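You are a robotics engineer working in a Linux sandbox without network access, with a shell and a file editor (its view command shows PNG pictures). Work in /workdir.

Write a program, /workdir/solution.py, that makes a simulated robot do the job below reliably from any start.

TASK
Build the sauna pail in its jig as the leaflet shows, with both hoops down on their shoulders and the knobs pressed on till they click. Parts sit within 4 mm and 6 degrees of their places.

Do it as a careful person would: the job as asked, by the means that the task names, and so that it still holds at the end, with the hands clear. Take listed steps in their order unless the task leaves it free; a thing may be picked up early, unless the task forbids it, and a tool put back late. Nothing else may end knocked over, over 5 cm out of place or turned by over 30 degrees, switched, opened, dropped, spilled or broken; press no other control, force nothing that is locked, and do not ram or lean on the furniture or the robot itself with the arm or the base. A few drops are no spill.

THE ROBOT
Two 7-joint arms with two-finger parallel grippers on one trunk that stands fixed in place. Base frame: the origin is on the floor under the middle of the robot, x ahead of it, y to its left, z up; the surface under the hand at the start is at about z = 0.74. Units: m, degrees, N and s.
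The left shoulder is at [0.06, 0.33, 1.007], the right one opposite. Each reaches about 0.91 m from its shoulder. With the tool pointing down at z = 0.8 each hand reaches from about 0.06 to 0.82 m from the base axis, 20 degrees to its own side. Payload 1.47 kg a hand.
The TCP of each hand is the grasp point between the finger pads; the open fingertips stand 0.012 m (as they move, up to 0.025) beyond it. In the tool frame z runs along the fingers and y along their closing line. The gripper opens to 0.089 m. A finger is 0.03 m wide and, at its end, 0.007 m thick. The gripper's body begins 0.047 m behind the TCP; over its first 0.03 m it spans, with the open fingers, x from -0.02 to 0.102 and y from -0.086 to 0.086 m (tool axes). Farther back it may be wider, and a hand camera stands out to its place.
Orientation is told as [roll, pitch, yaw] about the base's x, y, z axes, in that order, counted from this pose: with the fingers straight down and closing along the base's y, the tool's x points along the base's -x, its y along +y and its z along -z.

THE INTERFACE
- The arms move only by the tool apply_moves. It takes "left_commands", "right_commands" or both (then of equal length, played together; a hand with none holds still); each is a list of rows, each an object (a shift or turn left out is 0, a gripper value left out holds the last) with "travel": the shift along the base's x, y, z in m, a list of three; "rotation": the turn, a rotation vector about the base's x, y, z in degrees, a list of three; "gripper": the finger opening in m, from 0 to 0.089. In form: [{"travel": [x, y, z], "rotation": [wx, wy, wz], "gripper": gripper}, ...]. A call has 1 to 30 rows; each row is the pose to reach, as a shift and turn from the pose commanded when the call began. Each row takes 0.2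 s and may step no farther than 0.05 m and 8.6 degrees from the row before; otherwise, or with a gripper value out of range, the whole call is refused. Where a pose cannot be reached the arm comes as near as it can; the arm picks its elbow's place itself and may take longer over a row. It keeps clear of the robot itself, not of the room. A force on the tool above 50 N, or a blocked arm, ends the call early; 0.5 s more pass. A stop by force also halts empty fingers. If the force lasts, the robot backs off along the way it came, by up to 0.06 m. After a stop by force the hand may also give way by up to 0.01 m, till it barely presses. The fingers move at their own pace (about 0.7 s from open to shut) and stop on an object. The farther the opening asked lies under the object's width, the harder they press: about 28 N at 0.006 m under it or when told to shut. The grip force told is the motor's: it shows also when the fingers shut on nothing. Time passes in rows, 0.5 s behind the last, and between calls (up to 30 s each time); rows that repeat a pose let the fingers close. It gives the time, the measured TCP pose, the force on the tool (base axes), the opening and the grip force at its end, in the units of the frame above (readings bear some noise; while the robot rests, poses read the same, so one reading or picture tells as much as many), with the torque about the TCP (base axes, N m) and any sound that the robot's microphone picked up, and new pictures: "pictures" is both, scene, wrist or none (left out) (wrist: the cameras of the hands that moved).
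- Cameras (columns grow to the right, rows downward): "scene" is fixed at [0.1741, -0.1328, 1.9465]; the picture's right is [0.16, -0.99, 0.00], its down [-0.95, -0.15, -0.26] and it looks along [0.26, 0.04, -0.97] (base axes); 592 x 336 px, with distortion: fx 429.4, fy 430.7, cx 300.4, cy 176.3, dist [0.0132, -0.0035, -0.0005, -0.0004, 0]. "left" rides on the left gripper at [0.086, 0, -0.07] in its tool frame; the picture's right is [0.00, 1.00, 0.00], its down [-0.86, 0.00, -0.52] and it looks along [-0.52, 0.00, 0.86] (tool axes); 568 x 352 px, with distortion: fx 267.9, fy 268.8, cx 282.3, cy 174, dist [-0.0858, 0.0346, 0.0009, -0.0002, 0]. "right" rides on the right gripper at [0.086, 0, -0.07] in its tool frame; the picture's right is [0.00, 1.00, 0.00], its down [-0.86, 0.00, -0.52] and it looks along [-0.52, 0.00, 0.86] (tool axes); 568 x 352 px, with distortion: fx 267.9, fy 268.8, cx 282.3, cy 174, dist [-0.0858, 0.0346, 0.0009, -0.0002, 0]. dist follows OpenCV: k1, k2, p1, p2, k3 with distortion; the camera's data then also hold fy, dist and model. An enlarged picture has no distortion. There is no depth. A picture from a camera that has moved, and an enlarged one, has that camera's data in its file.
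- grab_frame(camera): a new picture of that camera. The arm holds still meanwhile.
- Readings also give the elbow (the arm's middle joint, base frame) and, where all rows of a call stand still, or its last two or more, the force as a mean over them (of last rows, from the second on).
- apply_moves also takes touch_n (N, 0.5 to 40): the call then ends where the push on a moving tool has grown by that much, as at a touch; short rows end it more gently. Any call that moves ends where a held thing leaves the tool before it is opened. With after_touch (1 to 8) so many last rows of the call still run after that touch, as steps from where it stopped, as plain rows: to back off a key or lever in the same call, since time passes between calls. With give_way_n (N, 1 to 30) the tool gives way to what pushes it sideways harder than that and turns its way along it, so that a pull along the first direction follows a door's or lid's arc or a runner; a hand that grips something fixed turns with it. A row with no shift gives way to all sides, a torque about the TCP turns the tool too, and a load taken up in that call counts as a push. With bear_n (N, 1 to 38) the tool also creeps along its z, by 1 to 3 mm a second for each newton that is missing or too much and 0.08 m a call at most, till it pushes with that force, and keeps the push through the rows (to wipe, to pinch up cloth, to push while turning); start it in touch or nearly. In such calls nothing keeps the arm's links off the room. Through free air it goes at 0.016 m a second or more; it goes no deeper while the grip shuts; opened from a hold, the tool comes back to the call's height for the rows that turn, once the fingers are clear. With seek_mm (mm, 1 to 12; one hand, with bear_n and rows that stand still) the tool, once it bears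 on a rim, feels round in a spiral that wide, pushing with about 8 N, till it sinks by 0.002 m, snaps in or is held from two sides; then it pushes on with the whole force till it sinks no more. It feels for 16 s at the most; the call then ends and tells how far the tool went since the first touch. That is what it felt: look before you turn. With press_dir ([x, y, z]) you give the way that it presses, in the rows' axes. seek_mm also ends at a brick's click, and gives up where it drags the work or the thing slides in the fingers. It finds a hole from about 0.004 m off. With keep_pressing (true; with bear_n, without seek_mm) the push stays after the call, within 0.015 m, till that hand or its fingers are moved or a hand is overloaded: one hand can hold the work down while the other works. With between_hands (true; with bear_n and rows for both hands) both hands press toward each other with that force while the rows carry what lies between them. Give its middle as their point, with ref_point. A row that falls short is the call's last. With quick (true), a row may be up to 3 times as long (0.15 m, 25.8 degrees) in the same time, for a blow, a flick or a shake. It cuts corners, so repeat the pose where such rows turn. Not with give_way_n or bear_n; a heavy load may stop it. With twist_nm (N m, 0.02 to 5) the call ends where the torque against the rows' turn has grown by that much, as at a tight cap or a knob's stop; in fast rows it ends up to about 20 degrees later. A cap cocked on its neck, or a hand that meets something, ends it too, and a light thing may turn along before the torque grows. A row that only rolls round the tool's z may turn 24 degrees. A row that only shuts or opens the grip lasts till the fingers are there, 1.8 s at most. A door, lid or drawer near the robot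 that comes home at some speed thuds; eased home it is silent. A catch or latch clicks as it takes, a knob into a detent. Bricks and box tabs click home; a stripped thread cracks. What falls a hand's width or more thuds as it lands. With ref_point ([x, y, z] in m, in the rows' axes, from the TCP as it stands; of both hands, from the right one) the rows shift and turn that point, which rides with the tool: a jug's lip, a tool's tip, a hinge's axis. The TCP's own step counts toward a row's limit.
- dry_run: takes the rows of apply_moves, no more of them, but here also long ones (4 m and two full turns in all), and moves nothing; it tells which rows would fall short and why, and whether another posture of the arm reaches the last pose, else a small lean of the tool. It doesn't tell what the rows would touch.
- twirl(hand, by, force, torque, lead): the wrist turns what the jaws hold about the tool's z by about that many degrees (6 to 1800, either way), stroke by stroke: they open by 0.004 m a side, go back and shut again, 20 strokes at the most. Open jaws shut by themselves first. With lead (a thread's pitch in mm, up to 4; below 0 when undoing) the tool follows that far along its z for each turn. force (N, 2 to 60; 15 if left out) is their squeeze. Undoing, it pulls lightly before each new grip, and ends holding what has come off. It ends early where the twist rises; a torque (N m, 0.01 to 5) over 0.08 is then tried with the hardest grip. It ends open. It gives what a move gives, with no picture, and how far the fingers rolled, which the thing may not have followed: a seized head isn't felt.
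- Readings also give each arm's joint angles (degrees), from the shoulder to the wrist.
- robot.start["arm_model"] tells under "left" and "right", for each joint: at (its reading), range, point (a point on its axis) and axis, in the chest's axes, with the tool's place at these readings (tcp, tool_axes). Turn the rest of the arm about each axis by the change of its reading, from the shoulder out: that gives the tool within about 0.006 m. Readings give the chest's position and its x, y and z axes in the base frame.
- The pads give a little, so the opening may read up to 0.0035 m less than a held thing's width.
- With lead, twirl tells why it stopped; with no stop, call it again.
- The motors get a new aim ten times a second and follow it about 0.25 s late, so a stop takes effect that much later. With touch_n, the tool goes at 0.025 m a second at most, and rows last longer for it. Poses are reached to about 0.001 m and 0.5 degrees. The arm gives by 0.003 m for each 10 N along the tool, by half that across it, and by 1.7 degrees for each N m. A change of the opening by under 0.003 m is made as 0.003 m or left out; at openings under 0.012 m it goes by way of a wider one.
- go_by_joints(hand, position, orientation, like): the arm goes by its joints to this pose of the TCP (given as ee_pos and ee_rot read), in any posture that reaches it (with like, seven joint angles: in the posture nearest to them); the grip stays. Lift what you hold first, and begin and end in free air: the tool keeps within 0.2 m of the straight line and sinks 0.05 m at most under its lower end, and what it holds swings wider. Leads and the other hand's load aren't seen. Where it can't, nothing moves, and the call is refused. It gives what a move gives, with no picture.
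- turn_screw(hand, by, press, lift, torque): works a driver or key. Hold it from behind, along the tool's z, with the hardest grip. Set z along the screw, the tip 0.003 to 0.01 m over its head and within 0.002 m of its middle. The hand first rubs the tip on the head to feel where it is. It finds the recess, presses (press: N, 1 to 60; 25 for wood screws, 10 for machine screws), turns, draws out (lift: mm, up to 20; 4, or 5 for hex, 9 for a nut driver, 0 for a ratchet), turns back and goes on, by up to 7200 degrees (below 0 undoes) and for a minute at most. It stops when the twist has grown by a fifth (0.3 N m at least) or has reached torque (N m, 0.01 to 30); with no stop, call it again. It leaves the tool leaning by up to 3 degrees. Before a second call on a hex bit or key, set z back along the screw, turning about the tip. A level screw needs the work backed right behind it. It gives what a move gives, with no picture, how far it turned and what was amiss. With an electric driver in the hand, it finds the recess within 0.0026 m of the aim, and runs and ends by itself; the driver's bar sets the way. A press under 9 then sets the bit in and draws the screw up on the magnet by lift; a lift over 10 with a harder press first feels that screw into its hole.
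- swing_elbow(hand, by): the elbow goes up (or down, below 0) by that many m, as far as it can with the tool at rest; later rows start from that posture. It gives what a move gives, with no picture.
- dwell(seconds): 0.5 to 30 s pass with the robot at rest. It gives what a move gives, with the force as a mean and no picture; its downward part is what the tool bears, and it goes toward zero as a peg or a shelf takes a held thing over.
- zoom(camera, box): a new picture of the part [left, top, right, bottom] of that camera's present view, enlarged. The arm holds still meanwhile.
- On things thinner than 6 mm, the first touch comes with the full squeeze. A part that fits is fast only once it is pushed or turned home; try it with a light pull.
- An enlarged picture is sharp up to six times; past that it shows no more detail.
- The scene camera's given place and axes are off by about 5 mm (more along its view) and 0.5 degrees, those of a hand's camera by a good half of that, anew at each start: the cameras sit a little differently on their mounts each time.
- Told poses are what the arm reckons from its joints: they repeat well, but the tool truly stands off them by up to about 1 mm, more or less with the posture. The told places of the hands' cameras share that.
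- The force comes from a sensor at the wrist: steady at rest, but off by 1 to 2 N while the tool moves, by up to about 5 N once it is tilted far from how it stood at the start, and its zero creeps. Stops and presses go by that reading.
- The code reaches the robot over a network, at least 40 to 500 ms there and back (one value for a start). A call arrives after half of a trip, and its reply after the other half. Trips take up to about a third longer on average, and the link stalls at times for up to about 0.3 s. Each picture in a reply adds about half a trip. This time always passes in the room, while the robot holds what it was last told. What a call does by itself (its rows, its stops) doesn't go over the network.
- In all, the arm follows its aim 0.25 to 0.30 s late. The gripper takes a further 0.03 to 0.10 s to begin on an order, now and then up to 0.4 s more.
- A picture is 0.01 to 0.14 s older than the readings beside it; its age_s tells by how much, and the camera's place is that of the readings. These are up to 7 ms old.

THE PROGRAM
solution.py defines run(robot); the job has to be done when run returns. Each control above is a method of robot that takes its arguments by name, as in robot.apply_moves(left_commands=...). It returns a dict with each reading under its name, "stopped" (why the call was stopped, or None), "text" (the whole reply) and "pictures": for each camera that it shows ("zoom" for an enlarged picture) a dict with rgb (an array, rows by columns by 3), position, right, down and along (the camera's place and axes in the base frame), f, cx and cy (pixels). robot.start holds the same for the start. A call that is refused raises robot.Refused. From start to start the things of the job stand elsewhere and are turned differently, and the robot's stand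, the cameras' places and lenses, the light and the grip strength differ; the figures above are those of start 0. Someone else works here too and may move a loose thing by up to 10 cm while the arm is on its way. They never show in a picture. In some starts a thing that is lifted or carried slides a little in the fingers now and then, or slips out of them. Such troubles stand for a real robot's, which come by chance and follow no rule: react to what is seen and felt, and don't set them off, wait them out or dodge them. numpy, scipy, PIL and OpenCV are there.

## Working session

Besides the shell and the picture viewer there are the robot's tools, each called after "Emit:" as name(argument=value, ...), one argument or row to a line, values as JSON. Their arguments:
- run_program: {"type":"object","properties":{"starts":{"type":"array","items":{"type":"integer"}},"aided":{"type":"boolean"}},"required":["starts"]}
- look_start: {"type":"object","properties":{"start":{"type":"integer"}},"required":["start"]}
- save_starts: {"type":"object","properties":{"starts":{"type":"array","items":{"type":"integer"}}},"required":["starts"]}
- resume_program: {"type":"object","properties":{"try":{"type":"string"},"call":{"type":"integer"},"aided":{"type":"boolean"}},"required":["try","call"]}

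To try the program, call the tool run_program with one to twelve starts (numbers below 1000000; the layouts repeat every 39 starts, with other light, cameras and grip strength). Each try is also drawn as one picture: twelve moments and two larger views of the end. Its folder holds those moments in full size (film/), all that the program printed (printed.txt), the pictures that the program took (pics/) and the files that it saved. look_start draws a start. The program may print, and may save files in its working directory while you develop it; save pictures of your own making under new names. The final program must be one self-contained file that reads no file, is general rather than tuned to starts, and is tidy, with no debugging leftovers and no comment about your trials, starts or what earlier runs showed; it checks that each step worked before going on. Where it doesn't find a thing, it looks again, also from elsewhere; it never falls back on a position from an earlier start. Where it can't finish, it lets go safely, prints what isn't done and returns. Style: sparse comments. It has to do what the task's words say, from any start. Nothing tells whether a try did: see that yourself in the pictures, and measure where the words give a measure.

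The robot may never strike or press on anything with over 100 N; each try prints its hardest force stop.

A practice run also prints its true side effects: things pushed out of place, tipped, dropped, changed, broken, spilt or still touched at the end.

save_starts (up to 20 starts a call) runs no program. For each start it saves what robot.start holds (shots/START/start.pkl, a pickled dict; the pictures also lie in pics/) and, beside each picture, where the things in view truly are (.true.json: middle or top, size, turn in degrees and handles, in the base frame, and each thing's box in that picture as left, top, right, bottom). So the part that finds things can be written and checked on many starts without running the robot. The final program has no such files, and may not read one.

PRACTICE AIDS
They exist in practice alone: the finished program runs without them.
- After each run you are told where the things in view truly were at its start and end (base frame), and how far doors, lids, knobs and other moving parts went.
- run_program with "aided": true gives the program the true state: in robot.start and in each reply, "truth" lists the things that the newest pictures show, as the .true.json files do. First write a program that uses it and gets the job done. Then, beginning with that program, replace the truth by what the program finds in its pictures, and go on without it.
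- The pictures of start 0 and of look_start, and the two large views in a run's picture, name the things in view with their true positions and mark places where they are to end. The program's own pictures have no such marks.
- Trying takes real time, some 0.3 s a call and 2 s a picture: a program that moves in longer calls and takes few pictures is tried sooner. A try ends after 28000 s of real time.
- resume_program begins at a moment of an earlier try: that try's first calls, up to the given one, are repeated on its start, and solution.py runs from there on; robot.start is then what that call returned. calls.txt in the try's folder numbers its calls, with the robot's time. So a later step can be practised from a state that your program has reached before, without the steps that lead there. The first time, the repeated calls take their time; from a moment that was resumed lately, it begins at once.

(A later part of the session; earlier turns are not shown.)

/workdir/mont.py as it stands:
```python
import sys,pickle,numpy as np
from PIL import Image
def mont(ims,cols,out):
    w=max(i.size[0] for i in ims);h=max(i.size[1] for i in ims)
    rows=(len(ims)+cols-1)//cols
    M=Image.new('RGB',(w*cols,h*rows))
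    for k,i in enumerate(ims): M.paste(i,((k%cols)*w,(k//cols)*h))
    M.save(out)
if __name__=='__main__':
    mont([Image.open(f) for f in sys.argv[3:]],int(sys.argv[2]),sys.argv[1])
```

```bash
cd /workdir; cat src/d_view.py src/f_rig.py; head -c 1500 src/c_tints.py; tail -n 30 src/c_tints.py
```

```text
# ---------------------------------------------------------------- pictures

class Camera:
    """What is learnt about a camera: how it truly sits against its told place, and where that is on the tool."""

    def __init__(self, name):
        self.name, self.offset, self.mounts, self.swatches = name, np.eye(4), [], []
        self.f = self.c = self.dist = self.size = None

    @property
    def mount(self):
        mean = np.mean(self.mounts[:40], 0)
        return pose(mean[:3, 3], Rotation.from_matrix(mean[:3, :3]).as_matrix())

    @property
    def felt(self):
        """The tint of the table's felt, the bluest thing on it."""
        swatches = np.concatenate(self.swatches)
        blue = swatches[:, 1] - swatches[:, 0]
        return np.median(swatches[blue > np.percentile(blue, 62)], 0)

    def raw_pixels(self, tool, points):
        p = put(inv(tool @ self.mount @ self.offset), points)
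        xy = np.clip(p[:, :2] / np.maximum(p[:, 2:], 0.02), -1.3, 1.3)
        r2 = (xy * xy).sum(1, keepdims=True)
        return xy * (1 + self.dist[0] * r2 + self.dist[1] * r2 * r2) * self.f + self.c


class View:
    """A picture without distortion, with its camera's pose."""

    def __init__(self, picture, camera, tool, opening):
        self.camera = camera
        self.f = np.array([picture['f'], picture.get('fy', picture['f'])])
        self.c = np.array([picture['cx'], picture['cy']])
        self.rgb = np.ascontiguousarray(picture['rgb'])
        self.size = np.array(self.rgb.shape[1::-1])
        if 'dist' in picture:
            camera.f, camera.c, camera.dist, camera.size = self.f, self.c, np.array(picture['dist'], float), self.size
            K = np.array([[self.f[0], 0, self.c[0]], [0, self.f[1], self.c[1]], [0, 0, 1]])
            self.rgb = cv2.undistort(self.rgb, K, camera.dist)
        axes = np.array([picture['right'], picture['down'], picture['along']], float).T
        self.told = pose(picture['position'], Rotation.from_matrix(axes).as_matrix())
        camera.mounts.append(inv(tool) @ self.told)
        self.tone = np.sqrt(cv2.GaussianBlur(self.rgb.astype(np.float32), (0, 0), 0.7) + 12)
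        self.blind = np.zeros(self.rgb.shape[:2], np.uint8)
        for piece in gripper(opening).pieces[:6]:
            uv = self.project(put(self.tool, piece.reshape(-1, 3)), self.told)
            cv2.fillConvexPoly(self.blind, cv2.convexHull(np.clip(uv, -9999, 9999).astype(np.int32)), 1)
        self.blind = cv2.dilate(self.blind, np.ones((3, 3)), iterations=int(self.f[0] / 130)) > 0
        if 'dist' in picture and len(camera.swatches) < 10:
            v, u, _, seen = self.pixels(grid((0.3, 0.75), (-0.55, 0.55), TABLE, 0.01).reshape(-1, 3))
            camera.swatches.append(tints(self.rgb[v[seen], u[seen]]))
        self.patches, self.staged = {}, []
        self.label = self.depth = None

    def odds(self):
        return colour_odds(cv2.GaussianBlur(self.rgb.astype(np.float32), (0, 0), 0.6), self.camera.felt)

    @property
    def T(self):
        return self.told @ self.camera.offset

    @property
    def tool(self):
        return self.told @ inv(self.camera.mount)

    def local(self, points):
        return put(inv(self.T), points)

    def project(self, points, T=None):
        p = put(inv(self.T if T is None else T), points)
        return p[..., :2] / np.maximum(p[..., 2:], 1e-3) * self.f + self.c

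    def inside(self, uv, border=2):
        return ((uv >= border) & (uv <= self.size - 1 - border)).all(-1)

    def pixels(self, points):
        """Row, column and depth of the points, and which of them are in sight."""
        p = self.local(points)
        uv = p[:, :2] / np.maximum(p[:, 2:], 1e-3) * self.f + self.c
        u, v = np.clip(np.rint(uv), 0, self.size - 1).astype(int).T
        return v, u, p[:, 2], self.inside(uv) & ~self.blind[v, u]

    def rays(self, low, high):
        """The rays, at depth one, through a window of pixels."""
        x, y = (((np.arange(low[i], high[i]) - self.c[i]) / self.f[i]).astype(np.float32) for i in (0, 1))
        return x[None, :], y[:, None]

    def patch(self, thing):
        """The window that a thing covers, and its depth there."""
        key = thing.kind, thing.T.tobytes(), self.camera.offset.tobytes()
        if key not in self.patches:
            T = inv(self.T) @ thing.T
            windows = []
            for piece, planes in zip(thing.solid.pieces, thing.solid.planes):
                p = put(T, piece.reshape(-1, 3))
                uv = p[:, :2] / np.maximum(p[:, 2:], 0.01) * self.f + self.c
                low, high = np.maximum(uv.min(0), 0).astype(int), np.minimum(uv.max(0) + 2, self.size).astype(int)
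                if (high > low).all():
                    windows.append((low, high, (planes @ inv(T)).astype(np.float32)))
            first = np.min([w[0] for w in windows] or [(0, 0)], 0)
            last = np.max([w[1] for w in windows] or [(0, 0)], 0)
            depth = np.full((last - first)[::-1], np.inf, np.float32)
            for low, high, planes in windows:
                x, y = self.rays(low, high)
                a, b, c, d = planes.T[:, :, None, None]
                rate = a * x + b * y + c
                cut = -d / np.where(rate == 0, np.float32(1e-12), rate)
                enter, leave = np.where(rate < 0, cut, 0).max(0), np.where(rate >= 0, cut, np.inf).min(0)
                part = depth[window(low - first, high - first)]
                np.minimum(part, np.where(enter < leave, enter, np.inf), out=part)
            if len(self.patches) > 80:
                self.patches.clear()
            self.patches[key] = window(first, last), depth
        return self.patches[key]

    def stage(self, things):
        """Works out which of these things each pixel should show, and at what depth."""
        self.staged = list(things)
        self.label = np.full(self.blind.shape, -1, np.int8)
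        self.depth = np.full(self.blind.shape, np.inf, np.float32)
        for index, thing in enumerate(self.staged):
            where, depth = self.patch(thing)
            self.label[where][depth < self.depth[where]] = index
            np.minimum(self.depth[where], depth, out=self.depth[where])
        return self

    def shows(self, thing, points, slack=3 * MM):
        """Which of a thing's points no other staged thing hides."""
        v, u, depth, seen = self.pixels(points)
        own = self.staged.index(thing) if thing in self.staged else -2
        return seen & ((self.label[v, u] == own) | (self.depth[v, u] > depth - slack))


def grid(xs, ys, z, step):
    x, y = np.meshgrid(np.arange(*xs, step), np.arange(*ys, step), indexing='ij')
    return np.stack([x, y, np.full_like(x, z)], -1)


def window(low, high):
    return slice(low[1], high[1]), slice(low[0], high[0])


def sample(image, uv):
    uv = uv.astype(np.float32)
    return cv2.remap(image, uv[..., 0], uv[..., 1], cv2.INTER_LINEAR, borderMode=cv2.BORDER_REPLICATE)


def thinned(index, most):
    return index[np.linspace(0, len(index) - 1, min(len(index), most)).astype(int)]


def visible_edges(thing, view, most=120):
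    """Indices of the edge points in sight, and which of them lie on the outline."""
    solid = thing.solid
    eye = put(inv(thing.T), view.T[:3, 3])
    sight = unit(eye - solid.edge)
    a, b = (solid.n1 * sight).sum(1), (solid.n2 * sight).sum(1)
    outline = a * b <= 0
    index = np.flatnonzero(outline | (solid.sharp & (a > 0.15) & (b > 0.15)))
    index = thinned(index[view.shows(thing, put(thing.T, solid.edge[index]))], 2 * most)
    lifted = solid.edge[index] + 0.4 * MM * unit(solid.n1[index] + solid.n2[index])
    index = thinned(index[~solid.hides(eye, lifted)], most)
    return index, outline[index]


def match_edges(thing, view, index, outline, reach):
    """For each edge point the likeliest edge in the picture within reach (m): its pixel, normal and merit."""
    solid, R = thing.solid, thing.T[:3, :3]
    points = put(thing.T, solid.edge[index])
    uv = view.project(points)
    along = unit(view.project(points + MM * solid.tangent[index] @ R.T) - uv)
    normal = along[:, ::-1] * [1, -1]
    out = view.project(points + MM * (solid.n1[index] + solid.n2[index]) @ R.T) - uv
    normal *= np.where((normal * out).sum(1) < 0, -1, 1)[:, None]
    span = float(np.clip(reach * view.f[0] / np.median(view.local(points)[:, 2]), 1.6, 30))
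    steps = np.arange(-np.ceil(span) - 3, np.ceil(span) + 3.1, 0.5)
    line = uv[:, None] + steps[:, None] * normal[:, None]
    tone = sum(sample(view.tone, line + s * along[:, None]) for s in (-1.2, 0, 1.2)) / 3
    slope = np.linalg.norm(tone[:, 2:] - tone[:, :-2], axis=2)
    before, here, after = slope[:, :-2], slope[:, 1:-1], slope[:, 2:]
    steps, line = steps[2:-2], line[:, 2:-2]
    merit = here ** 2 / (here ** 2 + 0.45 ** 2) * ((here >= before) & (here > after)) * view.inside(line)
    within, beyond = (sample(view.odds[solid.colour], line + s * normal[:, None]) / 255 for s in (-1.8, 2.5))
    merit *= (0.15 + 0.85 * within) * np.where(outline[:, None], 1 - 0.45 * beyond, 0.3 + 0.4 * beyond)
    best = (merit * np.exp(-0.5 * (steps / (0.7 * span)) ** 2) * (np.abs(steps) <= span + 0.5)).argmax(1)
    pick = np.arange(len(index)), best
    bend = np.minimum(before[pick] - 2 * here[pick] + after[pick], -1e-6)
    offset = steps[best] + np.clip(0.25 * (before[pick] - after[pick]) / bend, -0.25, 0.25)
    return uv + offset[:, None] * normal, normal, merit[pick] * (best > 0)


def nudge(x):
    return pose(x[:3], turn(np.degrees(x[3:])))


def refine(things, views, leeway, reaches=(4, 2, 1), frame=None, cameras=(), most=120):
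    """Moves the things as one until their edges meet the pictures', and tells how well they do.

    The leeway is how far they may well be off along (mm) and about (degrees) the frame's axes.
    The cameras named have their offsets fitted too.
    """
    frame = pose(things[0].middle) if frame is None else frame
    starts, offsets = [inv(frame) @ thing.T for thing in things], [camera.offset for camera in cameras]
    leeway = np.r_[leeway, np.tile([4, 4, 4, 0.5, 0.5, 0.5], len(cameras))]
    stiffness = (np.maximum(leeway, 1e-3) * np.tile([MM] * 3 + [np.pi / 180] * 3, 1 + len(cameras))) ** -2.0
    x, quality = np.zeros(len(leeway)), 0.0
    for reach in reaches:
        matches = []
        for view, thing in itertools.product(views, things):
            index, outline = visible_edges(thing, view, most)
            if len(index) >= 6:
                matches.append((view, thing, index, *match_edges(thing, view, index, outline, reach * MM)))
        for _ in range(3 * bool(matches)):
            H, g, fits = np.diag(stiffness), -stiffness * x, []
            for view, thing, index, uv, normal, merit in matches:
                points = put(thing.T, thing.solid.edge[index])
                p = view.local(points)
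                scale = view.f[0] / p[:, 2]
                miss = ((p[:, :2] / p[:, 2:] * view.f + view.c - uv) * normal).sum(1) / scale
                slope = np.c_[normal, -(normal * p[:, :2]).sum(1) / p[:, 2]]
                lever = (points - frame[:3, 3]) @ frame[:3, :3] - x[:3]
                push = slope @ view.T[:3, :3].T @ frame[:3, :3]
                J = np.zeros((len(p), len(x)))
                J[:, :6] = np.c_[push, np.cross(lever, push)]
                if view.camera in cameras:
                    k = 6 + 6 * cameras.index(view.camera)
                    J[:, k:k + 6] = -np.c_[slope, np.cross(p, slope)]
                noise = np.hypot(0.4 / scale, 0.25 * MM)
                weight = merit / (1 + (miss / np.maximum(noise, 0.35 * reach * MM)) ** 2) / noise ** 2 * 0.3
                H, g = H + (J.T * weight) @ J, g - J.T @ (weight * miss)
                fits.append(merit * np.exp(-0.5 * (miss / (1.5 * noise)) ** 2))
            x, quality = x + np.linalg.solve(H, g), np.concatenate(fits).mean()
            for thing, start in zip(things, starts):
                thing.T = frame @ nudge(x[:6]) @ start
            for k, (camera, offset) in enumerate(zip(cameras, offsets)):
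                camera.offset = offset @ nudge(x[6 + 6 * k:12 + 6 * k])
    return quality


# ---------------------------------------------------------------- robot

class Rig:
    """The robot's controls, in terms of 4x4 tool poses."""

    def __init__(self, robot):
        self.robot, self.now = robot, robot.start
        self.arm = {hand: Arm(robot.start, hand) for hand in HANDS}
        self.cameras = {name: Camera(name) for name in HANDS + ('scene',)}

    def tool(self, hand):
        R = Rotation.from_euler('xyz', self.now[hand + '_ee_rot'], degrees=True).as_matrix()
        return pose(self.now[hand + '_ee_pos'], R @ DOWN)

    def joints(self, hand):
        return np.array(self.now[hand + '_joint angles'])

    def opening(self, hand):
        return self.now[hand + '_grip_width']

    def force(self, hand):
        return np.array(self.now.get(hand + '_mean force') or self.now[hand + '_ft_force'])

    def rest(self, seconds=0.5):
        self.now = self.robot.dwell(seconds=seconds)

    def play(self, hand, poses, grip=None, **options):
        """One call of rows through these poses; tells why it stopped early, if it did."""
        start = self.tool(hand)
        rows = [{'travel': (T[:3, 3] - start[:3, 3]).tolist(), 'rotation': rotvec(T[:3, :3] @ start[:3, :3].T).tolist()}
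                for T in poses]
        if grip is not None:
            rows[0]['gripper'] = float(np.clip(grip, 0, 0.089))
        self.now = self.robot.apply_moves(**{hand + '_commands': rows}, **options)
        return self.now['stopped']

    def move(self, hand, *corners, step=0.03, hold=0, **options):
        poses = polyline([self.tool(hand), *corners], step, 7.0)[1:] + [corners[-1]] * hold
        for first in range(0, len(poses), 30):
            stopped = self.play(hand, poses[first:first + 30], **options)
            if stopped:
                return stopped

    def grip(self, hand, opening):
        self.play(hand, [self.tool(hand)], grip=opening)

    def swing(self, hand, T, q):
        angles = Rotation.from_matrix(T[:3, :3] @ DOWN).as_euler('xyz', degrees=True)
        try:
            self.now = self.robot.go_by_joints(hand=hand, position=T[:3, 3].tolist(), orientation=angles.tolist(),
                                               like=np.asarray(q).tolist())
        except self.robot.Refused as refusal:
            return str(refusal)
        return self.now['stopped']

    def view(self, name, picture):
        if name == 'scene':
            return View(picture, self.cameras[name])
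        return View(picture, self.cameras[name], self.tool(name), self.opening(name))

    def picture(self, name, points=None, most=6.0):
        """A new view; with points, enlarged to what they span."""
        camera = self.cameras[name]
        if points is not None:
            uv = camera.raw_pixels(self.tool(name), points)
            low, high = np.maximum(uv.min(0) - 8, 0), np.minimum(uv.max(0) + 8, camera.size)
            half = camera.size / 2 * max(((high - low) / camera.size).max(), 1 / most)
            if half[0] < 0.42 * camera.size[0]:
                middle = np.clip((low + high) / 2, half, camera.size - half)
                box = np.r_[middle - half, middle + half].round().astype(int).tolist()
                return self.view(name, self.robot.zoom(camera=name, box=box)['pictures']['zoom'])
        return self.view(name, self.robot.grab_frame(camera=name)['pictures'][name])


def polyline(corners, step, degrees):
    poses = [corners[0]]
    for A, B in zip(corners, corners[1:]):
        distance, angle = gap(A, B)
        n = int(np.ceil(max(distance / step, angle / degrees, 1e-6)))
        poses += [blend(A, B, (i + 1) / n) for i in range(n)]
    return poses


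def aimed(eye, target, roll):
    """The tool pose that puts its camera at the eye, looking at the target."""
    along = unit(np.asarray(target) - eye)
    right = unit(np.cross(UP, along + [1e-4, 0, 0]))
    right = unit(right - along * (right @ along))
    return pose(eye, np.array([right, np.cross(along, right), along]).T @ rz(roll)) @ inv(MOUNT)


# ---------------------------------------------------------------- colours

# Log red/green, blue/green and green, less the felt's: class, share, mean, spread, correlations.
TINTS = (
    (FELT, 0.01, (0.084, -0.073, -0.73), (0.037, 0.026, 0.67), (-0.10, -0.67, 0.09)),
    (FELT, 1.49, (0.012, -0.007, -0.23), (0.019, 0.017, 0.29), (-0.18, -0.54, 0.24)),
    (PALE, 0.08, (0.181, -0.314, -0.45), (0.027, 0.037, 0.27), (-0.53, -0.05, -0.29)),
    (PALE, 0.57, (0.193, -0.345, -0.15), (0.032, 0.034, 0.22), (-0.63, -0.40, 0.11)),
    (PALE, 0.35, (0.123, -0.268, 0.35), (0.031, 0.029, 0.15), (-0.63, -0.29, 0.22)),
    (BROWN, 0.38, (0.331, -0.455, -0.85), (0.048, 0.098, 0.27), (-0.85, -0.55, 0.47)),
    (BROWN, 0.13, (0.214, -0.233, -0.46), (0.054, 0.072, 0.34), (-0.90, -0.42, 0.31)),
    (BROWN, 0.49, (0.284, -0.384, -0.17), (0.042, 0.071, 0.21), (-0.83, -0.57, 0.41)),
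    (RED, 0.34, (0.590, -0.732, -0.86), (0.032, 0.070, 0.22), (-0.66, -0.16, 0.11)),
    (RED, 0.28, (0.497, -0.463, -0.82), (0.047, 0.085, 0.20), (-0.82, -0.29, 0.23)),
    (RED, 0.08, (0.371, -0.278, -0.60), (0.047, 0.060, 0.24), (-0.65, -0.30, 0.04)),
    (DARK, 0.15, (0.304, -0.151, -1.01), (0.082, 0.056, 0.33), (0.00, -0.00, 0.00)),
    (PAPER, 0.25, (0.079, -0.100, 0.30), (0.030, 0.031, 0.29), (-0.01, 0.00, -0.00)),
)
TINT_LOW, TINT_STEP, TINT_BINS = np.float32([-0.3, -1.1, -2.6]), np.float32([0.015, 0.015, 0.1]), (90, 90, 40)


@functools.cache
def tint_table():
    cells = TINT_LOW + np.indices(TINT_BINS).re    (DARK, 0.15, (0.304, -0.151, -1.01), (0.082, 0.056, 0.33), (0.00, -0.00, 0.00)),
    (PAPER, 0.25, (0.079, -0.100, 0.30), (0.030, 0.031, 0.29), (-0.01, 0.00, -0.00)),
)
TINT_LOW, TINT_STEP, TINT_BINS = np.float32([-0.3, -1.1, -2.6]), np.float32([0.015, 0.015, 0.1]), (90, 90, 40)


@functools.cache
def tint_table():
    cells = TINT_LOW + np.indices(TINT_BINS).reshape(3, -1).T * TINT_STEP
    odds = np.zeros((6, len(cells)))
    for colour, share, mean, spread_, (a, b, c) in TINTS:
        C = np.array([[1, a, b], [a, 1, c], [b, c, 1]])
        z = (cells - mean) / spread_
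        far = (z @ np.linalg.inv(C) * z).sum(1)
        odds[colour] += share / np.prod(spread_) / np.sqrt(np.linalg.det(C)) * (1 + far / 6) ** -4.5
    return (255 * odds / odds.sum(0)).astype(np.uint8)


def tints(rgb):
    logs = np.log(np.asarray(rgb, np.float32) + 8)
    return np.stack([logs[..., 0] - logs[..., 1], logs[..., 2] - logs[..., 1], logs[..., 1]], -1)


def colour_odds(rgb, felt):
    """For each class of colour, how likely (0 to 255) each pixel belongs to it."""
    cell = np.rint((tints(rgb) - felt - TINT_LOW) / TINT_STEP).astype(np.int32)
    odds = tint_table().take(np.ravel_multi_index(np.moveaxis(cell, -1, 0), TINT_BINS, mode='clip'), 1)
    glare = (rgb[..., 0] > 248) & (rgb[..., 1] > 235)
    odds[PALE, glare], odds[PAPER, glare] = 220, np.minimum(odds[PAPER, glare], 150)
    return odds
```

```bash
cd /workdir; cat src/e_scene.py
```

```text
# ---------------------------------------------------------------- finding things

KIT = {'short': 12, 'tall': 2, 'wide': 1, 'narrow': 1, 'bar': 1, 'knob': 2}
STAVES, HOOPS = ('short', 'tall'), ('wide', 'narrow')
FREE = (5, 5, 5, 6, 6, 6)
VOXEL = 0.004
HALF_TURNS = (np.eye(3), rz(180), rx(180), ry(180))


def top_view(views, points, colour):
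    """The mean odds of a colour at these points, over the views that have them in sight."""
    total, count = np.zeros(points.shape[:-1]).ravel(), 0.05
    for view in views:
        v, u, _, seen = view.pixels(points.reshape(-1, 3))
        total, count = total + view.odds[colour][v, u] / 255 * seen, count + seen
    return (total / count).reshape(points.shape[:-1]).astype(np.float32)


def nearest_views(thing, views, count):
    points = thing.skin()[::20]
    worth = [view.shows(thing, points).mean() * np.sqrt(view.f[0]) / np.linalg.norm(view.T[:3, 3] - thing.middle)
             for view in views]
    return [views[i] for i in np.argsort(worth)[::-1][:count] if worth[i] > 0]


def flipped(thing, R):
    middle = thing.solid.middle
    return Thing(thing.kind, thing.T @ pose(middle - R @ middle, R))


def tilt(T):
    return np.degrees(np.arccos(np.clip(T[2, 2], -1, 1)))


def levelled(T):
    return pose(T[:3, 3], rz(heading(T[:2, 0] + [T[1, 1], -T[0, 1]])))


class Scene:
    """Where the jig, the racks, the leaflet, the table and the parts are."""

    def __init__(self):
        self.jig, self.outline = None, None
        self.fixtures, self.built, self.loose = [], [], []
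        self.random = np.random.default_rng(1)

    @property
    def things(self):
        return self.fixtures + self.built + self.loose

    @property
    def table(self):
        return self.jig[2, 3]

    def stage(self, views):
        return [view.stage(self.things) for view in views]

    def find_jig(self, views):
        """A pale disc in a brown ring, between two brown racks."""
        points = grid((0.1, 0.95), (-0.6, 0.6), TABLE + 0.029, 0.004)
        r = np.hypot(*np.mgrid[-25:26, -25:26]) * 4
        disc, ring = (np.float32(mask / mask.sum()) for mask in (r < 64, (r > 73) & (r < 98)))
        score = np.minimum(cv2.filter2D(top_view(views, points, PALE), -1, disc),
                           cv2.filter2D(top_view(views, points, BROWN), -1, ring))
        if score.max() < 0.45:
            return False
        middle = np.r_[points.reshape(-1, 3)[score.argmax(), :2], TABLE]
        racks = np.concatenate([SOLIDS[side + ' rack'].skin[::25] for side in HANDS])
        poses = [pose(middle, rz(yaw)) for yaw in range(-80, 81, 2)]
        self.jig = poses[top_view(views, np.array([put(T, racks) for T in poses]), BROWN).mean(1).argmax()]
        self.fixtures = [Thing(kind, self.jig) for kind in JIG]
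        self.fit_jig(views, (12, 8, 5), ())
        return True

    def fit_jig(self, views, reaches, cameras):
        fitted = [thing for thing in self.fixtures if thing.kind in JIG and thing.kind != 'floor']
        refine(fitted, self.stage(views), (10, 10, 0.5, 0, 0, 3), reaches, self.jig, cameras, 100)
        self.jig = fitted[0].T
        for thing in self.fixtures[:len(JIG)]:
            thing.T = self.jig

    def find_table(self, views):
        points = grid((0.0, 1.3), (-1.2, 1.2), self.table, 0.008)
        felt = ndimage.binary_opening(top_view(views, points, FELT) > 0.62, iterations=2)
        labels, _ = ndimage.label(felt)
        abreast = np.abs(put(inv(self.jig), points)[..., 0]) < 0.1
        sizes = np.bincount(labels[abreast & felt])
        spots = put(inv(self.jig), points[np.isin(labels, np.flatnonzero(sizes > 0.1 * sizes.max()))])
        low, high = np.percentile(spots[:, :2], [0.3, 99.7], axis=0)
        self.outline = low, high

    def inset(self, points):
        """How far inside the table's edge these points are."""
        spots = put(inv(self.jig), points)[..., :2]
        return np.minimum(spots - self.outline[0], self.outline[1] - spots).min(-1)

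    def find_leaflet(self, views):
        """A leaning white sheet beyond the jig."""
        s, t = (a.ravel() for a in np.meshgrid(np.arange(-0.17, 0.6, 0.06), np.arange(-0.27, 0.28, 0.02)))
        points = s[:, None] * SOLIDS['leaflet'].corners[4] * [1, 0, 1] + t[:, None] * [0, 1, 0]
        points[:, 2] = np.maximum(points[:, 2], 0)
        sign = np.where((s > 0) & (np.abs(t) < 0.214), 1.0, -1.5)
        best, self.fixtures = self.jig @ pose([0.26, 0, 0]), self.fixtures[:len(JIG)]
        for dx, dy, yaw in ((0.02, 0.04, 0), (0.005, 0.01, 4), (0.002, 0.003, 1)):
            poses = [best @ pose([i * dx, j * dy, 0], rz(k * yaw))
                     for i, j, k in itertools.product(range(-5, 6), range(-5, 6), range(-2, 3) if yaw else [0])]
            best = poses[(top_view(views, np.array([put(T, points) for T in poses]), PAPER) @ sign).argmax()]
        self.fixtures.append(Thing('leaflet', best))

    def evidence(self, view):
        """Per pixel, how much better a pale, red or dark thing would account for it than the staged things do."""
        x, y = view.rays((0, 0), view.size)
        ray = np.stack(np.broadcast_arrays(x[:, ::4], y[::4], 1.0), -1) @ view.T[:3, :3].T
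        ground = view.T[:3, 3] + ray * ((self.table - view.T[2, 3]) / np.minimum(ray[..., 2:], -1e-3))
        on_table = cv2.resize(np.uint8(self.inset(ground) > 0.0), view.size, interpolation=cv2.INTER_NEAREST)
        expected = np.array([thing.solid.colour for thing in view.staged] + [FELT], np.uint8)[view.label]
        expected[(view.label < 0) & (on_table == 0)] = PAPER
        odds = view.odds * np.float32(1 / 255)
        fitting = [odds[FELT], odds[PALE], odds[BROWN] + 0.3 * odds[DARK], odds[RED], odds[DARK] + odds[RED],
                   np.maximum(odds[PAPER] + odds[FELT], 0.6)]
        fit = np.max([cv2.dilate(np.uint8(expected == c), None) * fitting[c] for c in range(6)], 0)
        fit = np.maximum(fit, odds[FELT])
        gains = [np.log((mine + 0.05) / (fit + 0.05))
                 for mine in (odds[PALE], cv2.dilate(odds[RED], None), odds[DARK] + 0.3 * odds[RED])]
        return {colour: np.minimum(gain, 2 * gain) for colour, gain in zip((PALE, RED, DARK), gains)}

    def volumes(self, views):
        """The mean evidence for each colour in a grid of voxels over the table."""
        origin, shape = self.jig[:3, 3] + [-0.34, -0.66, VOXEL / 2], (175, 330, 52)
        total, count = np.zeros((shape[2], *shape[:2], 3), np.float32), np.full((shape[2], *shape[:2]), 1.5, np.float32)
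        i, j = np.indices(shape[:2], np.float32)
        for view in self.stage(views):
            limit = np.where(view.blind, 0, np.minimum(view.depth, 9)).astype(np.float32)
            layers = cv2.merge([*self.evidence(view).values(), limit])
            K = np.array([[view.f[0], 0, view.c[0]], [0, view.f[1], view.c[1]], [0, 0, 1]])
            P = K @ inv(view.T)[:3]
            for k in range(shape[2]):
                H = np.c_[P[:, 1] * VOXEL, P[:, 0] * VOXEL, P @ [*origin + UP * k * VOXEL, 1]]
                layer = cv2.warpPerspective(layers, H, shape[1::-1], flags=cv2.WARP_INVERSE_MAP | cv2.INTER_NEAREST)
                depth = np.float32(H[2, 0]) * j + np.float32(H[2, 1]) * i + np.float32(H[2, 2])
                seen = (depth > 0.05) & (depth < layer[..., 3])
                total[k] += layer[..., :3] * seen[..., None]
                count[k] += seen
        return {colour: Volume(origin, (total[..., n] / count).transpose(1, 2, 0))
                for n, colour in enumerate((PALE, RED, DARK))}

    def missing(self):
        kinds = [thing.kind for thing in self.built + self.loose]
        return [kind for kind, count in KIT.items() for _ in range(count - kinds.count(kind))]

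    def find_parts(self, views):
        """Adds the parts that these views show and that aren't known yet."""
        for _ in range(3):
            before = len(self.loose)
            for colour, volume in self.volumes(views).items():
                for _ in range(24):
                    kinds = [kind for kind in KIT if kind in self.missing() and SOLIDS[kind].colour == colour]
                    seed = volume.seed() if kinds else None
                    if seed is None:
                        break
                    thing = self.part_at(seed, kinds, volume, views)
                    volume.clear(thing or Thing('knob', pose(seed - 0.009 * UP)), 0.003 if thing else 0.008, not thing)
                    if thing:
                        self.loose.append(thing)
                        self.stage(views)
            if not self.missing() or len(self.loose) == before:
                break

    def part_at(self, seed, kinds, volume, views):
        """The part that best accounts for the evidence around this point, if any does."""
        guesses = []
        for kind in kinds:
            score, T = volume.search(kind, volume.guesses(kind, seed, self.table, self.random), self.random)
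            turns = HALF_TURNS if kind in STAVES else HALF_TURNS[:1]
            guesses += [(*volume.search(kind, flipped(Thing(kind, T), R).T[None], self.random, 0.4), kind) for R in turns]
            if kind == 'knob':
                guesses.append((score, pose(Thing(kind, T).middle - SOLIDS[kind].middle), kind))
        found = [self.best_of([Thing(kind, T)], views, (6, 4, 2.5, 1.5)) for score, T, kind in guesses
                 if score > max(0.2, 0.7 * max(g[0] for g in guesses))]
        if not found:
            return None
        quality, thing = max(found, key=lambda f: f[0])
        if thing.kind in STAVES and tilt(thing.T) > 20:
            for slide in (-0.03, -0.02, -0.01, 0.01, 0.02, 0.03):
                found.append(self.best_of([Thing(thing.kind, thing.T @ pose(slide * UP))], views, (5, 2.5, 1.5)))
            quality, thing = max(found, key=lambda f: f[0])
            quality, thing = self.best_of([flipped(thing, R) for R in HALF_TURNS], views, (6, 4, 2.5, 1.5))
        print('   ', [(f[1].kind, round(float(f[0]), 2), round(tilt(f[1].T))) for f in found], round(quality, 2))  # DEV
        crowded = any(thing.solid.distance(put(inv(thing.T), other.skin())).min() < -0.0045 for other in self.things)
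        return thing if quality > 0.2 and not crowded else None

    def best_of(self, guesses, views, reaches):
        near = nearest_views(guesses[0], views, 8)
        return max(((self.settle(thing, near, reaches), thing) for thing in guesses), key=lambda f: f[0])

    def settle(self, thing, views, reaches):
        """Fits a loose part to the views; one that all but stands on the table is stood on it."""
        if thing.kind not in STAVES and thing.T[2, 2] < -0.7:
            thing.T = flipped(thing, rx(180)).T
        quality = refine([thing], views, FREE, reaches)
        slack = 12 if thing.kind == 'knob' else 2.5
        if tilt(thing.T) < slack and abs(thing.T[2, 3] - self.table) < 0.004:
            middle, thing.T = thing.middle, levelled(thing.T)
            thing.T[:3, 3] += np.r_[(middle - thing.middle)[:2], self.table - thing.T[2, 3]]
            quality = 1.1 * refine([thing], views, (3, 3, 0.2, 0, 0, 5), reaches[-2:])
        return quality


class Volume:
    """Evidence for one colour, voxel by voxel."""

    def __init__(self, origin, values):
        self.origin, self.values = origin, np.ascontiguousarray(np.maximum(values, -1.5))
        self.cells = np.argwhere(self.values > 0.5)
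        self.density = ndimage.uniform_filter(np.maximum(self.values, 0), 3)[tuple(self.cells.T)]

    def seed(self):
        if len(self.cells) and self.density.max() > 0.3:
            return self.origin + self.cells[self.density.argmax()] * VOXEL

    def clear(self, thing, margin, seeds_only):
        points = put(inv(thing.T), self.origin + self.cells * VOXEL)
        near = np.flatnonzero(np.linalg.norm(points - thing.solid.middle, axis=1) < thing.solid.radius + 0.02)
        distance = thing.solid.distance(points[near])
        self.density[near[distance < margin + 0.004]] = 0
        if not seeds_only:
            self.values[tuple(self.cells[near[distance < margin]].T)] = -0.5

    def score(self, points, poses):
        cells = (poses[:, :3, :3] @ points.T + (poses[:, :3, 3] - self.origin)[..., None]) / VOXEL
        cells = np.rint(cells).astype(np.int32).transpose(1, 0, 2)
        values = self.values.take(np.ravel_multi_index(cells, self.values.shape, mode='clip'))
        return np.where(cells[2] < 0, -1.5, values).mean(1)

    def guesses(self, kind, seed, table, random, n=3000):
        """Poses through the seed: a third standing on the table, a third lying flat, a third any way."""
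        core = SOLIDS[kind].core
        poses = np.tile(np.eye(4), (n, 1, 1))
        angles = np.c_[random.choice([0, 90, 180], n), np.full(n, 90 * (kind in STAVES)), random.uniform(0, 360, n)]
        angles[::3, :2] = 0
        angles[1::3, :2] = random.uniform(0, 360, (n // 3, 2)) if kind not in HOOPS else random.normal(0, 8, (n // 3, 2))
        poses[:, :3, :3] = Rotation.from_euler('zyz', angles * [1, 1, 1], degrees=True).as_matrix()
        poses[:, :3, 3] = seed - np.einsum('nij,nj->ni', poses[:, :3, :3], core[random.integers(len(core), size=n)])
        poses[::3, 2, 3] = table
        return poses

    def search(self, kind, poses, random, boldness=1.0):
        """The best score and pose that a random search from these poses finds."""
        solid = SOLIDS[kind]
        scores = self.score(solid.core[::3], poses)
        for size in boldness * np.array([1, 0.8, 0.6, 0.45, 0.3, 0.2, 0.15]):
            parents = np.repeat(poses[np.argsort(scores)[-10:]], 40 if len(poses) > 1 else 400, 0)
            steps = np.tile(np.eye(4), (len(parents), 1, 1))
            angles = random.normal(0, size, (len(parents), 3)) * ([8, 8, 25] if kind in STAVES else [8, 6, 8])
            steps[:, :3, :3] = Rotation.from_rotvec(angles, degrees=True).as_matrix()
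            steps[:, :3, 3] = random.normal(0, 0.006 * size, (len(parents), 3))
            steps[:, :3, 3] += solid.middle - steps[:, :3, :3] @ solid.middle
            steps[::40] = np.eye(4)
            poses = parents @ steps
            scores = self.score(solid.core, poses)
        return scores.max(), poses[scores.argmax()]
```

```bash
cd /workdir; cat exp.py geo.py t5.py; ls runs
```

```text
import pickle,time
def spot_jig(views,table=0.74):
    xs,ys=np.arange(0.2,0.8,0.003),np.arange(-0.45,0.35,0.003)
    grid=np.stack([*np.meshgrid(xs,ys,indexing='ij'),np.full((len(xs),len(ys)),table+0.031)],-1)
    r=np.hypot(*np.mgrid[-35:36,-35:36])*3
    disc,groove,rim=((r>a)&(r<b) for a,b in ((50,66),(73,83),(89,99)))
    kernel=(0.7*disc/disc.sum()-groove/groove.sum()+0.3*rim/rim.sum()).astype(np.float32)
    total=0
    for v in views:
        uv=v.project(grid)
        total=total+cv2.filter2D(np.log(sample(v.rgb,uv)[...,0].astype(np.float32)+25),-1,kernel)*v.inside(uv,20)
    i,j=np.unravel_index(total.argmax(),total.shape)
    return grid[i,j,:2],total.max()/len(views)
SURVEY=(((-.30,.10,.38),(-.05,.12)),((-.26,.45,.38),(-.03,.38)),((-.08,.66,.38),(0,.36)),((.18,.48,.40),(0,.33)),((-.03,.30,.44),(0,.30)),((.19,.14,.40),(0,.14)),((.02,.0,.40),(.12,.15)),((-.14,-.06,.38),(-.06,.2)))
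def run(robot):
    rig=Rig(robot);log=[]
    ov=rig.view
    def view(name,picture):
        log.append(dict(cam=name,pic=picture,st={k:v for k,v in rig.now.items() if k not in('pictures','truth','text')},tag=''))
        return ov(name,picture)
    rig.view=view
    first={n:rig.view(n,p) for n,p in robot.start['pictures'].items()}
    for h in HANDS:
        T=rig.tool(h);rig.move(h,shifted(T,UP*(1.12-T[2,3])))
    def park(h):
        s=1 if h=='left' else -1
        T=pose([0.25,0.6*s,1.15],rz(-40*s)@DOWN);q,ok=rig.arm[h].postures(T);rig.swing(h,T,q[0])
    for h in HANDS: park(h)
    def look(h,eye,target):
        arm=rig.arm[h];sh=arm.point[0]
        opts=sorted(itertools.product((0,.04,.08,.12,.16,-.04,-.08,-.12),(0,20,-20,45,-45,80,-80,120,-120,180)),key=lambda o:abs(o[0])*1500+abs(o[1]))
        G=np.array([aimed(eye+p*unit((sh-eye)*[1,1,0]),target,r) for p,r in opts])
        q,ok=arm.postures(G)
        for T,qq,o,opt in zip(G,q,ok,opts):
            C=put(T,gripper(0.089).corners)
            if o and arm.slack(qq)>10 and C[:,2].min()>0.985 and np.linalg.norm((C-sh)[:,:2],axis=1).min()>0.14:
                s=rig.swing(h,T,qq)
                if s: print(h,opt,qq.round(),s)
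                else: return True
        print('no view',h,eye)
    vs=[]
    for e in ([0.33,0.0,1.25],[0.5,0.12,1.22]):
        look('left',np.array(e),[0.5,-0.07,0.74]);vs.append(rig.picture('left'));log[-1]['tag']='over'
    J,sc=spot_jig(vs);print(J,sc)
    J=np.r_[J,0.74]
    ring=np.r_[circle(105,0),circle(105,32)]*MM+J
    for h in HANDS:
        s=np.array([1,1 if h=='left' else -1,1])
        for k,(e,t) in enumerate(SURVEY):
            if look(h,J+s*e,J+s*[*t,0]):
                rig.rest();rig.picture(h);log[-1]['tag']='survey'
                if k in(0,5): rig.picture(h,ring);log[-1]['tag']='jig'
        for a in (-130,-40,50,140):
            d=rz(a*s[1])@[0.13,0,0.365]
            if look(h,J+d,J+[0,0,0.03]):
                rig.rest();rig.picture(h,ring);log[-1]['tag']='jig'
        park(h)
    pickle.dump(log,open('log.pkl','wb'))
import glob,pickle,json,time,sys,os
for f in sorted(glob.glob('/workdir/src/*.py')): exec(compile(open(f).read(),f,'exec'))
from PIL import Image
from mont import mont
def draw(view,things,k=2,box=None):
    im=cv2.resize(view.rgb,None,fx=k,fy=k,interpolation=cv2.INTER_CUBIC)
    if view.label is None: view.stage(things)
    for t in things:
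        i,o=visible_edges(t,view,1500)
        if len(i)==0: continue
        uv=(view.project(put(t.T,t.solid.edge[i]))+0.5)*k-0.5
        for p,q in zip(uv,o): cv2.circle(im,(int(p[0]*16),int(p[1]*16)),int(5*k+3),(0,255,0) if q else (0,120,255),-1,cv2.LINE_AA,4)
    return Image.fromarray(im)
def tool(l,h): return pose(l['st'][h+'_ee_pos'],Rotation.from_euler('xyz',l['st'][h+'_ee_rot'],degrees=True).as_matrix()@DOWN)
def load(f,tags=None):
    L=[l for l in pickle.load(open(f,'rb')) if l['cam']!='scene' and (tags is None or l['tag'] in tags)]
    C={h:Camera(h) for h in HANDS}
    V=[]
    for l in L:
        v=View(l['pic'],C[l['cam']],tool(l,l['cam']),l['st'][l['cam']+'_grip_width']);v.tag=l['tag'];V.append(v)
    return L,V,C
def truth(s):
    T={}
    for c in ('scene','left','right'):
        for t in json.load(open(f'/workdir/shots/{s%39}/pics/000_{c}.true.json'))['things']: T[(t['name'],tuple(t['centre']))]=t
    return list(T.values())
KIND={'short pale stave':'short','tall brown stave':'tall','wide copper hoop':'wide','narrow copper hoop':'narrow','pail handle bar':'bar','handle knob':'knob'}
def tthing(t):
    k=KIND[t['name']];S=SOLIDS[k]
    return Thing(k,pose([*t['centre'][:2],0.74],rz(t['yaw']))@pose([-S.middle[0],0,0]))
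exec(open('geo.py').read())
def detect(f,s,show=None,quiet=True):
    L,V,C=load(f,('over','survey','jig'));S=Scene();t0=time.time()
    ov=[v for v in V if v.tag=='over'];sv=[v for v in V if v.tag=='survey'];cv=[v for v in V if v.tag!='over']
    assert S.find_jig(ov)
    S.fit_jig(cv,(6,4,3),list(C.values()));S.fit_jig(cv,(2,1.5),list(C.values()));t1=time.time()
    S.find_table(sv);S.find_leaflet(sv);t2=time.time()
    if quiet:
        import io,contextlib
        with contextlib.redirect_stdout(io.StringIO()): S.find_parts(sv)
    else: S.find_parts(sv)
    t3=time.time()
    S.fit_jig(cv,(1.5,1),list(C.values()))
    lf=inv(S.jig)@S.fixtures[-1].T
    print(s,'t',np.diff([t0,t1,t2,t3]).round(1),'jig',(S.jig[:3,3]/MM).round(1),'leaf',(lf[:2,3]/MM).round(),round(heading(lf[:,0])),'edge',round(float(S.inset(S.jig[:3,3])),3),'missing',S.missing())
    errs=[]
    for t in truth(s):
        k=KIND[t['name']];c=[x for x in S.loose if x.kind==k]
        if not c: continue
        x=min(c,key=lambda x:np.linalg.norm(x.middle-t['centre']));d=np.linalg.norm(x.middle-t['centre'])/MM
        dy=wrap(heading(x.T[:,0])-t['yaw']) if k in STAVES and t['tilt']==0 else 0
        if d>3 or abs(dy)>3 or abs(tilt(x.T)-t['tilt'])>2.5: print('   BAD',k,t['centre'],t['yaw'],t['tilt'],'d',round(d,1),'dyaw',round(dy),'tilt',round(tilt(x.T),1))
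        errs.append((d,abs(dy)))
    print('   median err',np.median(errs,0).round(2),[ (x.kind,round(tilt(x.T))) for x in S.loose if tilt(x.T)>0.5])
    if show: mont([draw(v,S.things,1.5) for v in S.stage([sv[i] for i in show])],2,'v/a.png')
    return S,V,C
if __name__=='__main__':
    for s in map(int,sys.argv[1:]): detect(glob.glob(f'runs/009_start{s}/log.pkl')[0],s,(0,4,5,8,12,13) if len(sys.argv)==2 else None,len(sys.argv)>2)
002_start1
004_start3
005_start3
006_start3
007_start3
008_start1
008_start16
008_start27
008_start5
009_start1
009_start12
009_start13
009_start16
009_start25
009_start27
009_start32
009_start33
009_start4
009_start5
```

```bash
cd /workdir; ls start0/pics v runs/009_start12; python t5.py 12 2>&1 | tail -40
```

```text
runs/009_start12:
calls.txt
film
film.png
log.pkl
pics
printed.txt
solution.py

start0/pics:
000_left.json
000_left.png
000_right.json
000_right.png
000_scene.json
000_scene.png

v:
a.png
b.png
m0.png
m1.png
m2.png
m3.png
    [('short', 0.41, 96), ('short', 0.58, 88), ('short', 0.27, 91), ('short', 0.37, 84), ('short', 0.26, 86), ('short', 0.31, 88), ('short', 0.41, 88), ('short', 0.43, 89), ('short', 0.37, 88), ('short', 0.43, 90)] 0.58
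    [('short', 0.25, 95), ('short', 0.39, 93), ('short', 0.42, 84), ('short', 0.51, 78), ('short', 0.31, 77), ('short', 0.36, 78), ('short', 0.39, 78), ('short', 0.38, 79), ('short', 0.32, 78), ('short', 0.32, 79)] 0.5
    [('short', 0.44, 0), ('short', 0.32, 6), ('short', 0.26, 171), ('short', 0.25, 178)] 0.44
    [('short', 0.49, 0), ('short', 0.35, 6), ('short', 0.26, 171), ('short', 0.22, 178)] 0.49
    [('short', 0.56, 88), ('short', 0.39, 97), ('short', 0.33, 85), ('short', 0.24, 88), ('short', 0.25, 85), ('short', 0.34, 88), ('short', 0.41, 88), ('short', 0.42, 89), ('short', 0.39, 88), ('short', 0.42, 90)] 0.58
    [('short', 0.55, 88), ('short', 0.38, 98), ('short', 0.34, 85), ('short', 0.26, 94), ('short', 0.26, 85), ('short', 0.29, 87), ('short', 0.41, 88), ('short', 0.42, 89), ('short', 0.38, 88), ('short', 0.43, 90)] 0.58
    [('short', 0.56, 88), ('short', 0.38, 98), ('short', 0.36, 83), ('short', 0.26, 89), ('short', 0.25, 85), ('short', 0.34, 88), ('short', 0.41, 88), ('short', 0.42, 88), ('short', 0.39, 88), ('short', 0.43, 90)] 0.58
    [('short', 0.56, 88), ('short', 0.38, 98), ('short', 0.3, 84), ('short', 0.24, 95), ('short', 0.25, 85), ('short', 0.33, 88), ('short', 0.41, 88), ('short', 0.42, 88), ('short', 0.39, 88), ('short', 0.43, 90)] 0.58
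    [('short', 0.56, 88), ('short', 0.38, 97), ('short', 0.33, 86), ('short', 0.23, 90), ('short', 0.25, 85), ('short', 0.34, 88), ('short', 0.41, 88), ('short', 0.42, 88), ('short', 0.39, 88), ('short', 0.43, 90)] 0.58
    [('short', 0.56, 88), ('short', 0.38, 97), ('short', 0.35, 87), ('short', 0.29, 96), ('short', 0.25, 85), ('short', 0.34, 88), ('short', 0.41, 88), ('short', 0.42, 89), ('short', 0.39, 88), ('short', 0.43, 90)] 0.58
    [('short', 0.58, 88), ('short', 0.39, 98), ('short', 0.31, 85), ('short', 0.23, 89), ('short', 0.25, 85), ('short', 0.33, 88), ('short', 0.41, 88), ('short', 0.42, 89), ('short', 0.39, 88), ('short', 0.42, 90)] 0.58
    [('short', 0.55, 88), ('short', 0.38, 98), ('short', 0.3, 83), ('short', 0.23, 90), ('short', 0.26, 85), ('short', 0.29, 88), ('short', 0.41, 88), ('short', 0.42, 89), ('short', 0.38, 88), ('short', 0.43, 90)] 0.58
    [('tall', 0.5, 0), ('tall', 0.34, 5), ('tall', 0.18, 174), ('tall', 0.22, 176), ('bar', 0.31, 86)] 0.5
    [('tall', 0.58, 0), ('tall', 0.35, 5), ('tall', 0.2, 175), ('tall', 0.19, 177), ('bar', 0.19, 87)] 0.58
    [('bar', 0.58, 0)] 0.58
    [('wide', 0.38, 0)] 0.38
    [('narrow', 0.31, 0)] 0.31
    [('knob', 0.36, 0), ('knob', 0.33, 0)] 0.36
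    [('knob', 0.05, 34), ('knob', 0.05, 0)] 0.05
    [('knob', 0.05, 93), ('knob', 0.03, 1)] 0.05
    [('knob', 0.06, 0), ('knob', 0.06, 0)] 0.06
    [('knob', 0.05, 16), ('knob', 0.06, 1)] 0.06
    [('knob', 0.05, 86), ('knob', 0.06, 1)] 0.06
    [('knob', 0.03, 12), ('knob', 0.03, 1)] 0.03
    [('knob', 0.07, 14), ('knob', 0.05, 0)] 0.07
    [('knob', 0.06, 0), ('knob', 0.05, 0)] 0.06
    [('knob', 0.04, 18), ('knob', 0.05, 1)] 0.05
    [('knob', 0.36, 0), ('knob', 0.3, 0)] 0.36
12 t [ 2.3  0.7 10.7] jig [ 430.2 -129.8  740.8] leaf [239.  65.] -4 edge 0.214 missing []
   BAD short [0.34, -0.557, 0.802] -162.0 0 d 508.3 dyaw 122 tilt 87.9
   BAD short [0.327, -0.243, 0.802] 73.0 0 d 199.1 dyaw -113 tilt 87.9
   BAD short [0.253, -0.168, 0.802] -49.0 0 d 134.0 dyaw 9 tilt 87.9
   BAD short [0.613, -0.353, 0.802] 30.0 0 d 296.3 dyaw 126 tilt 0.0
   BAD short [0.484, -0.355, 0.802] -81.0 0 d 296.3 dyaw -123 tilt 0.0
   BAD short [0.617, -0.127, 0.802] 110.0 0 d 96.0 dyaw 46 tilt 0.0
   BAD short [0.581, -0.167, 0.802] 84.0 0 d 108.7 dyaw 72 tilt 0.0
   BAD short [0.25, -0.095, 0.802] -28.0 0 d 82.5 dyaw -11 tilt 87.9
   median err [42.33  4.84] [('short', 88), ('short', 78), ('short', 88), ('short', 88), ('short', 88), ('short', 88), ('short', 88), ('short', 88), ('short', 88), ('short', 88)]
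```

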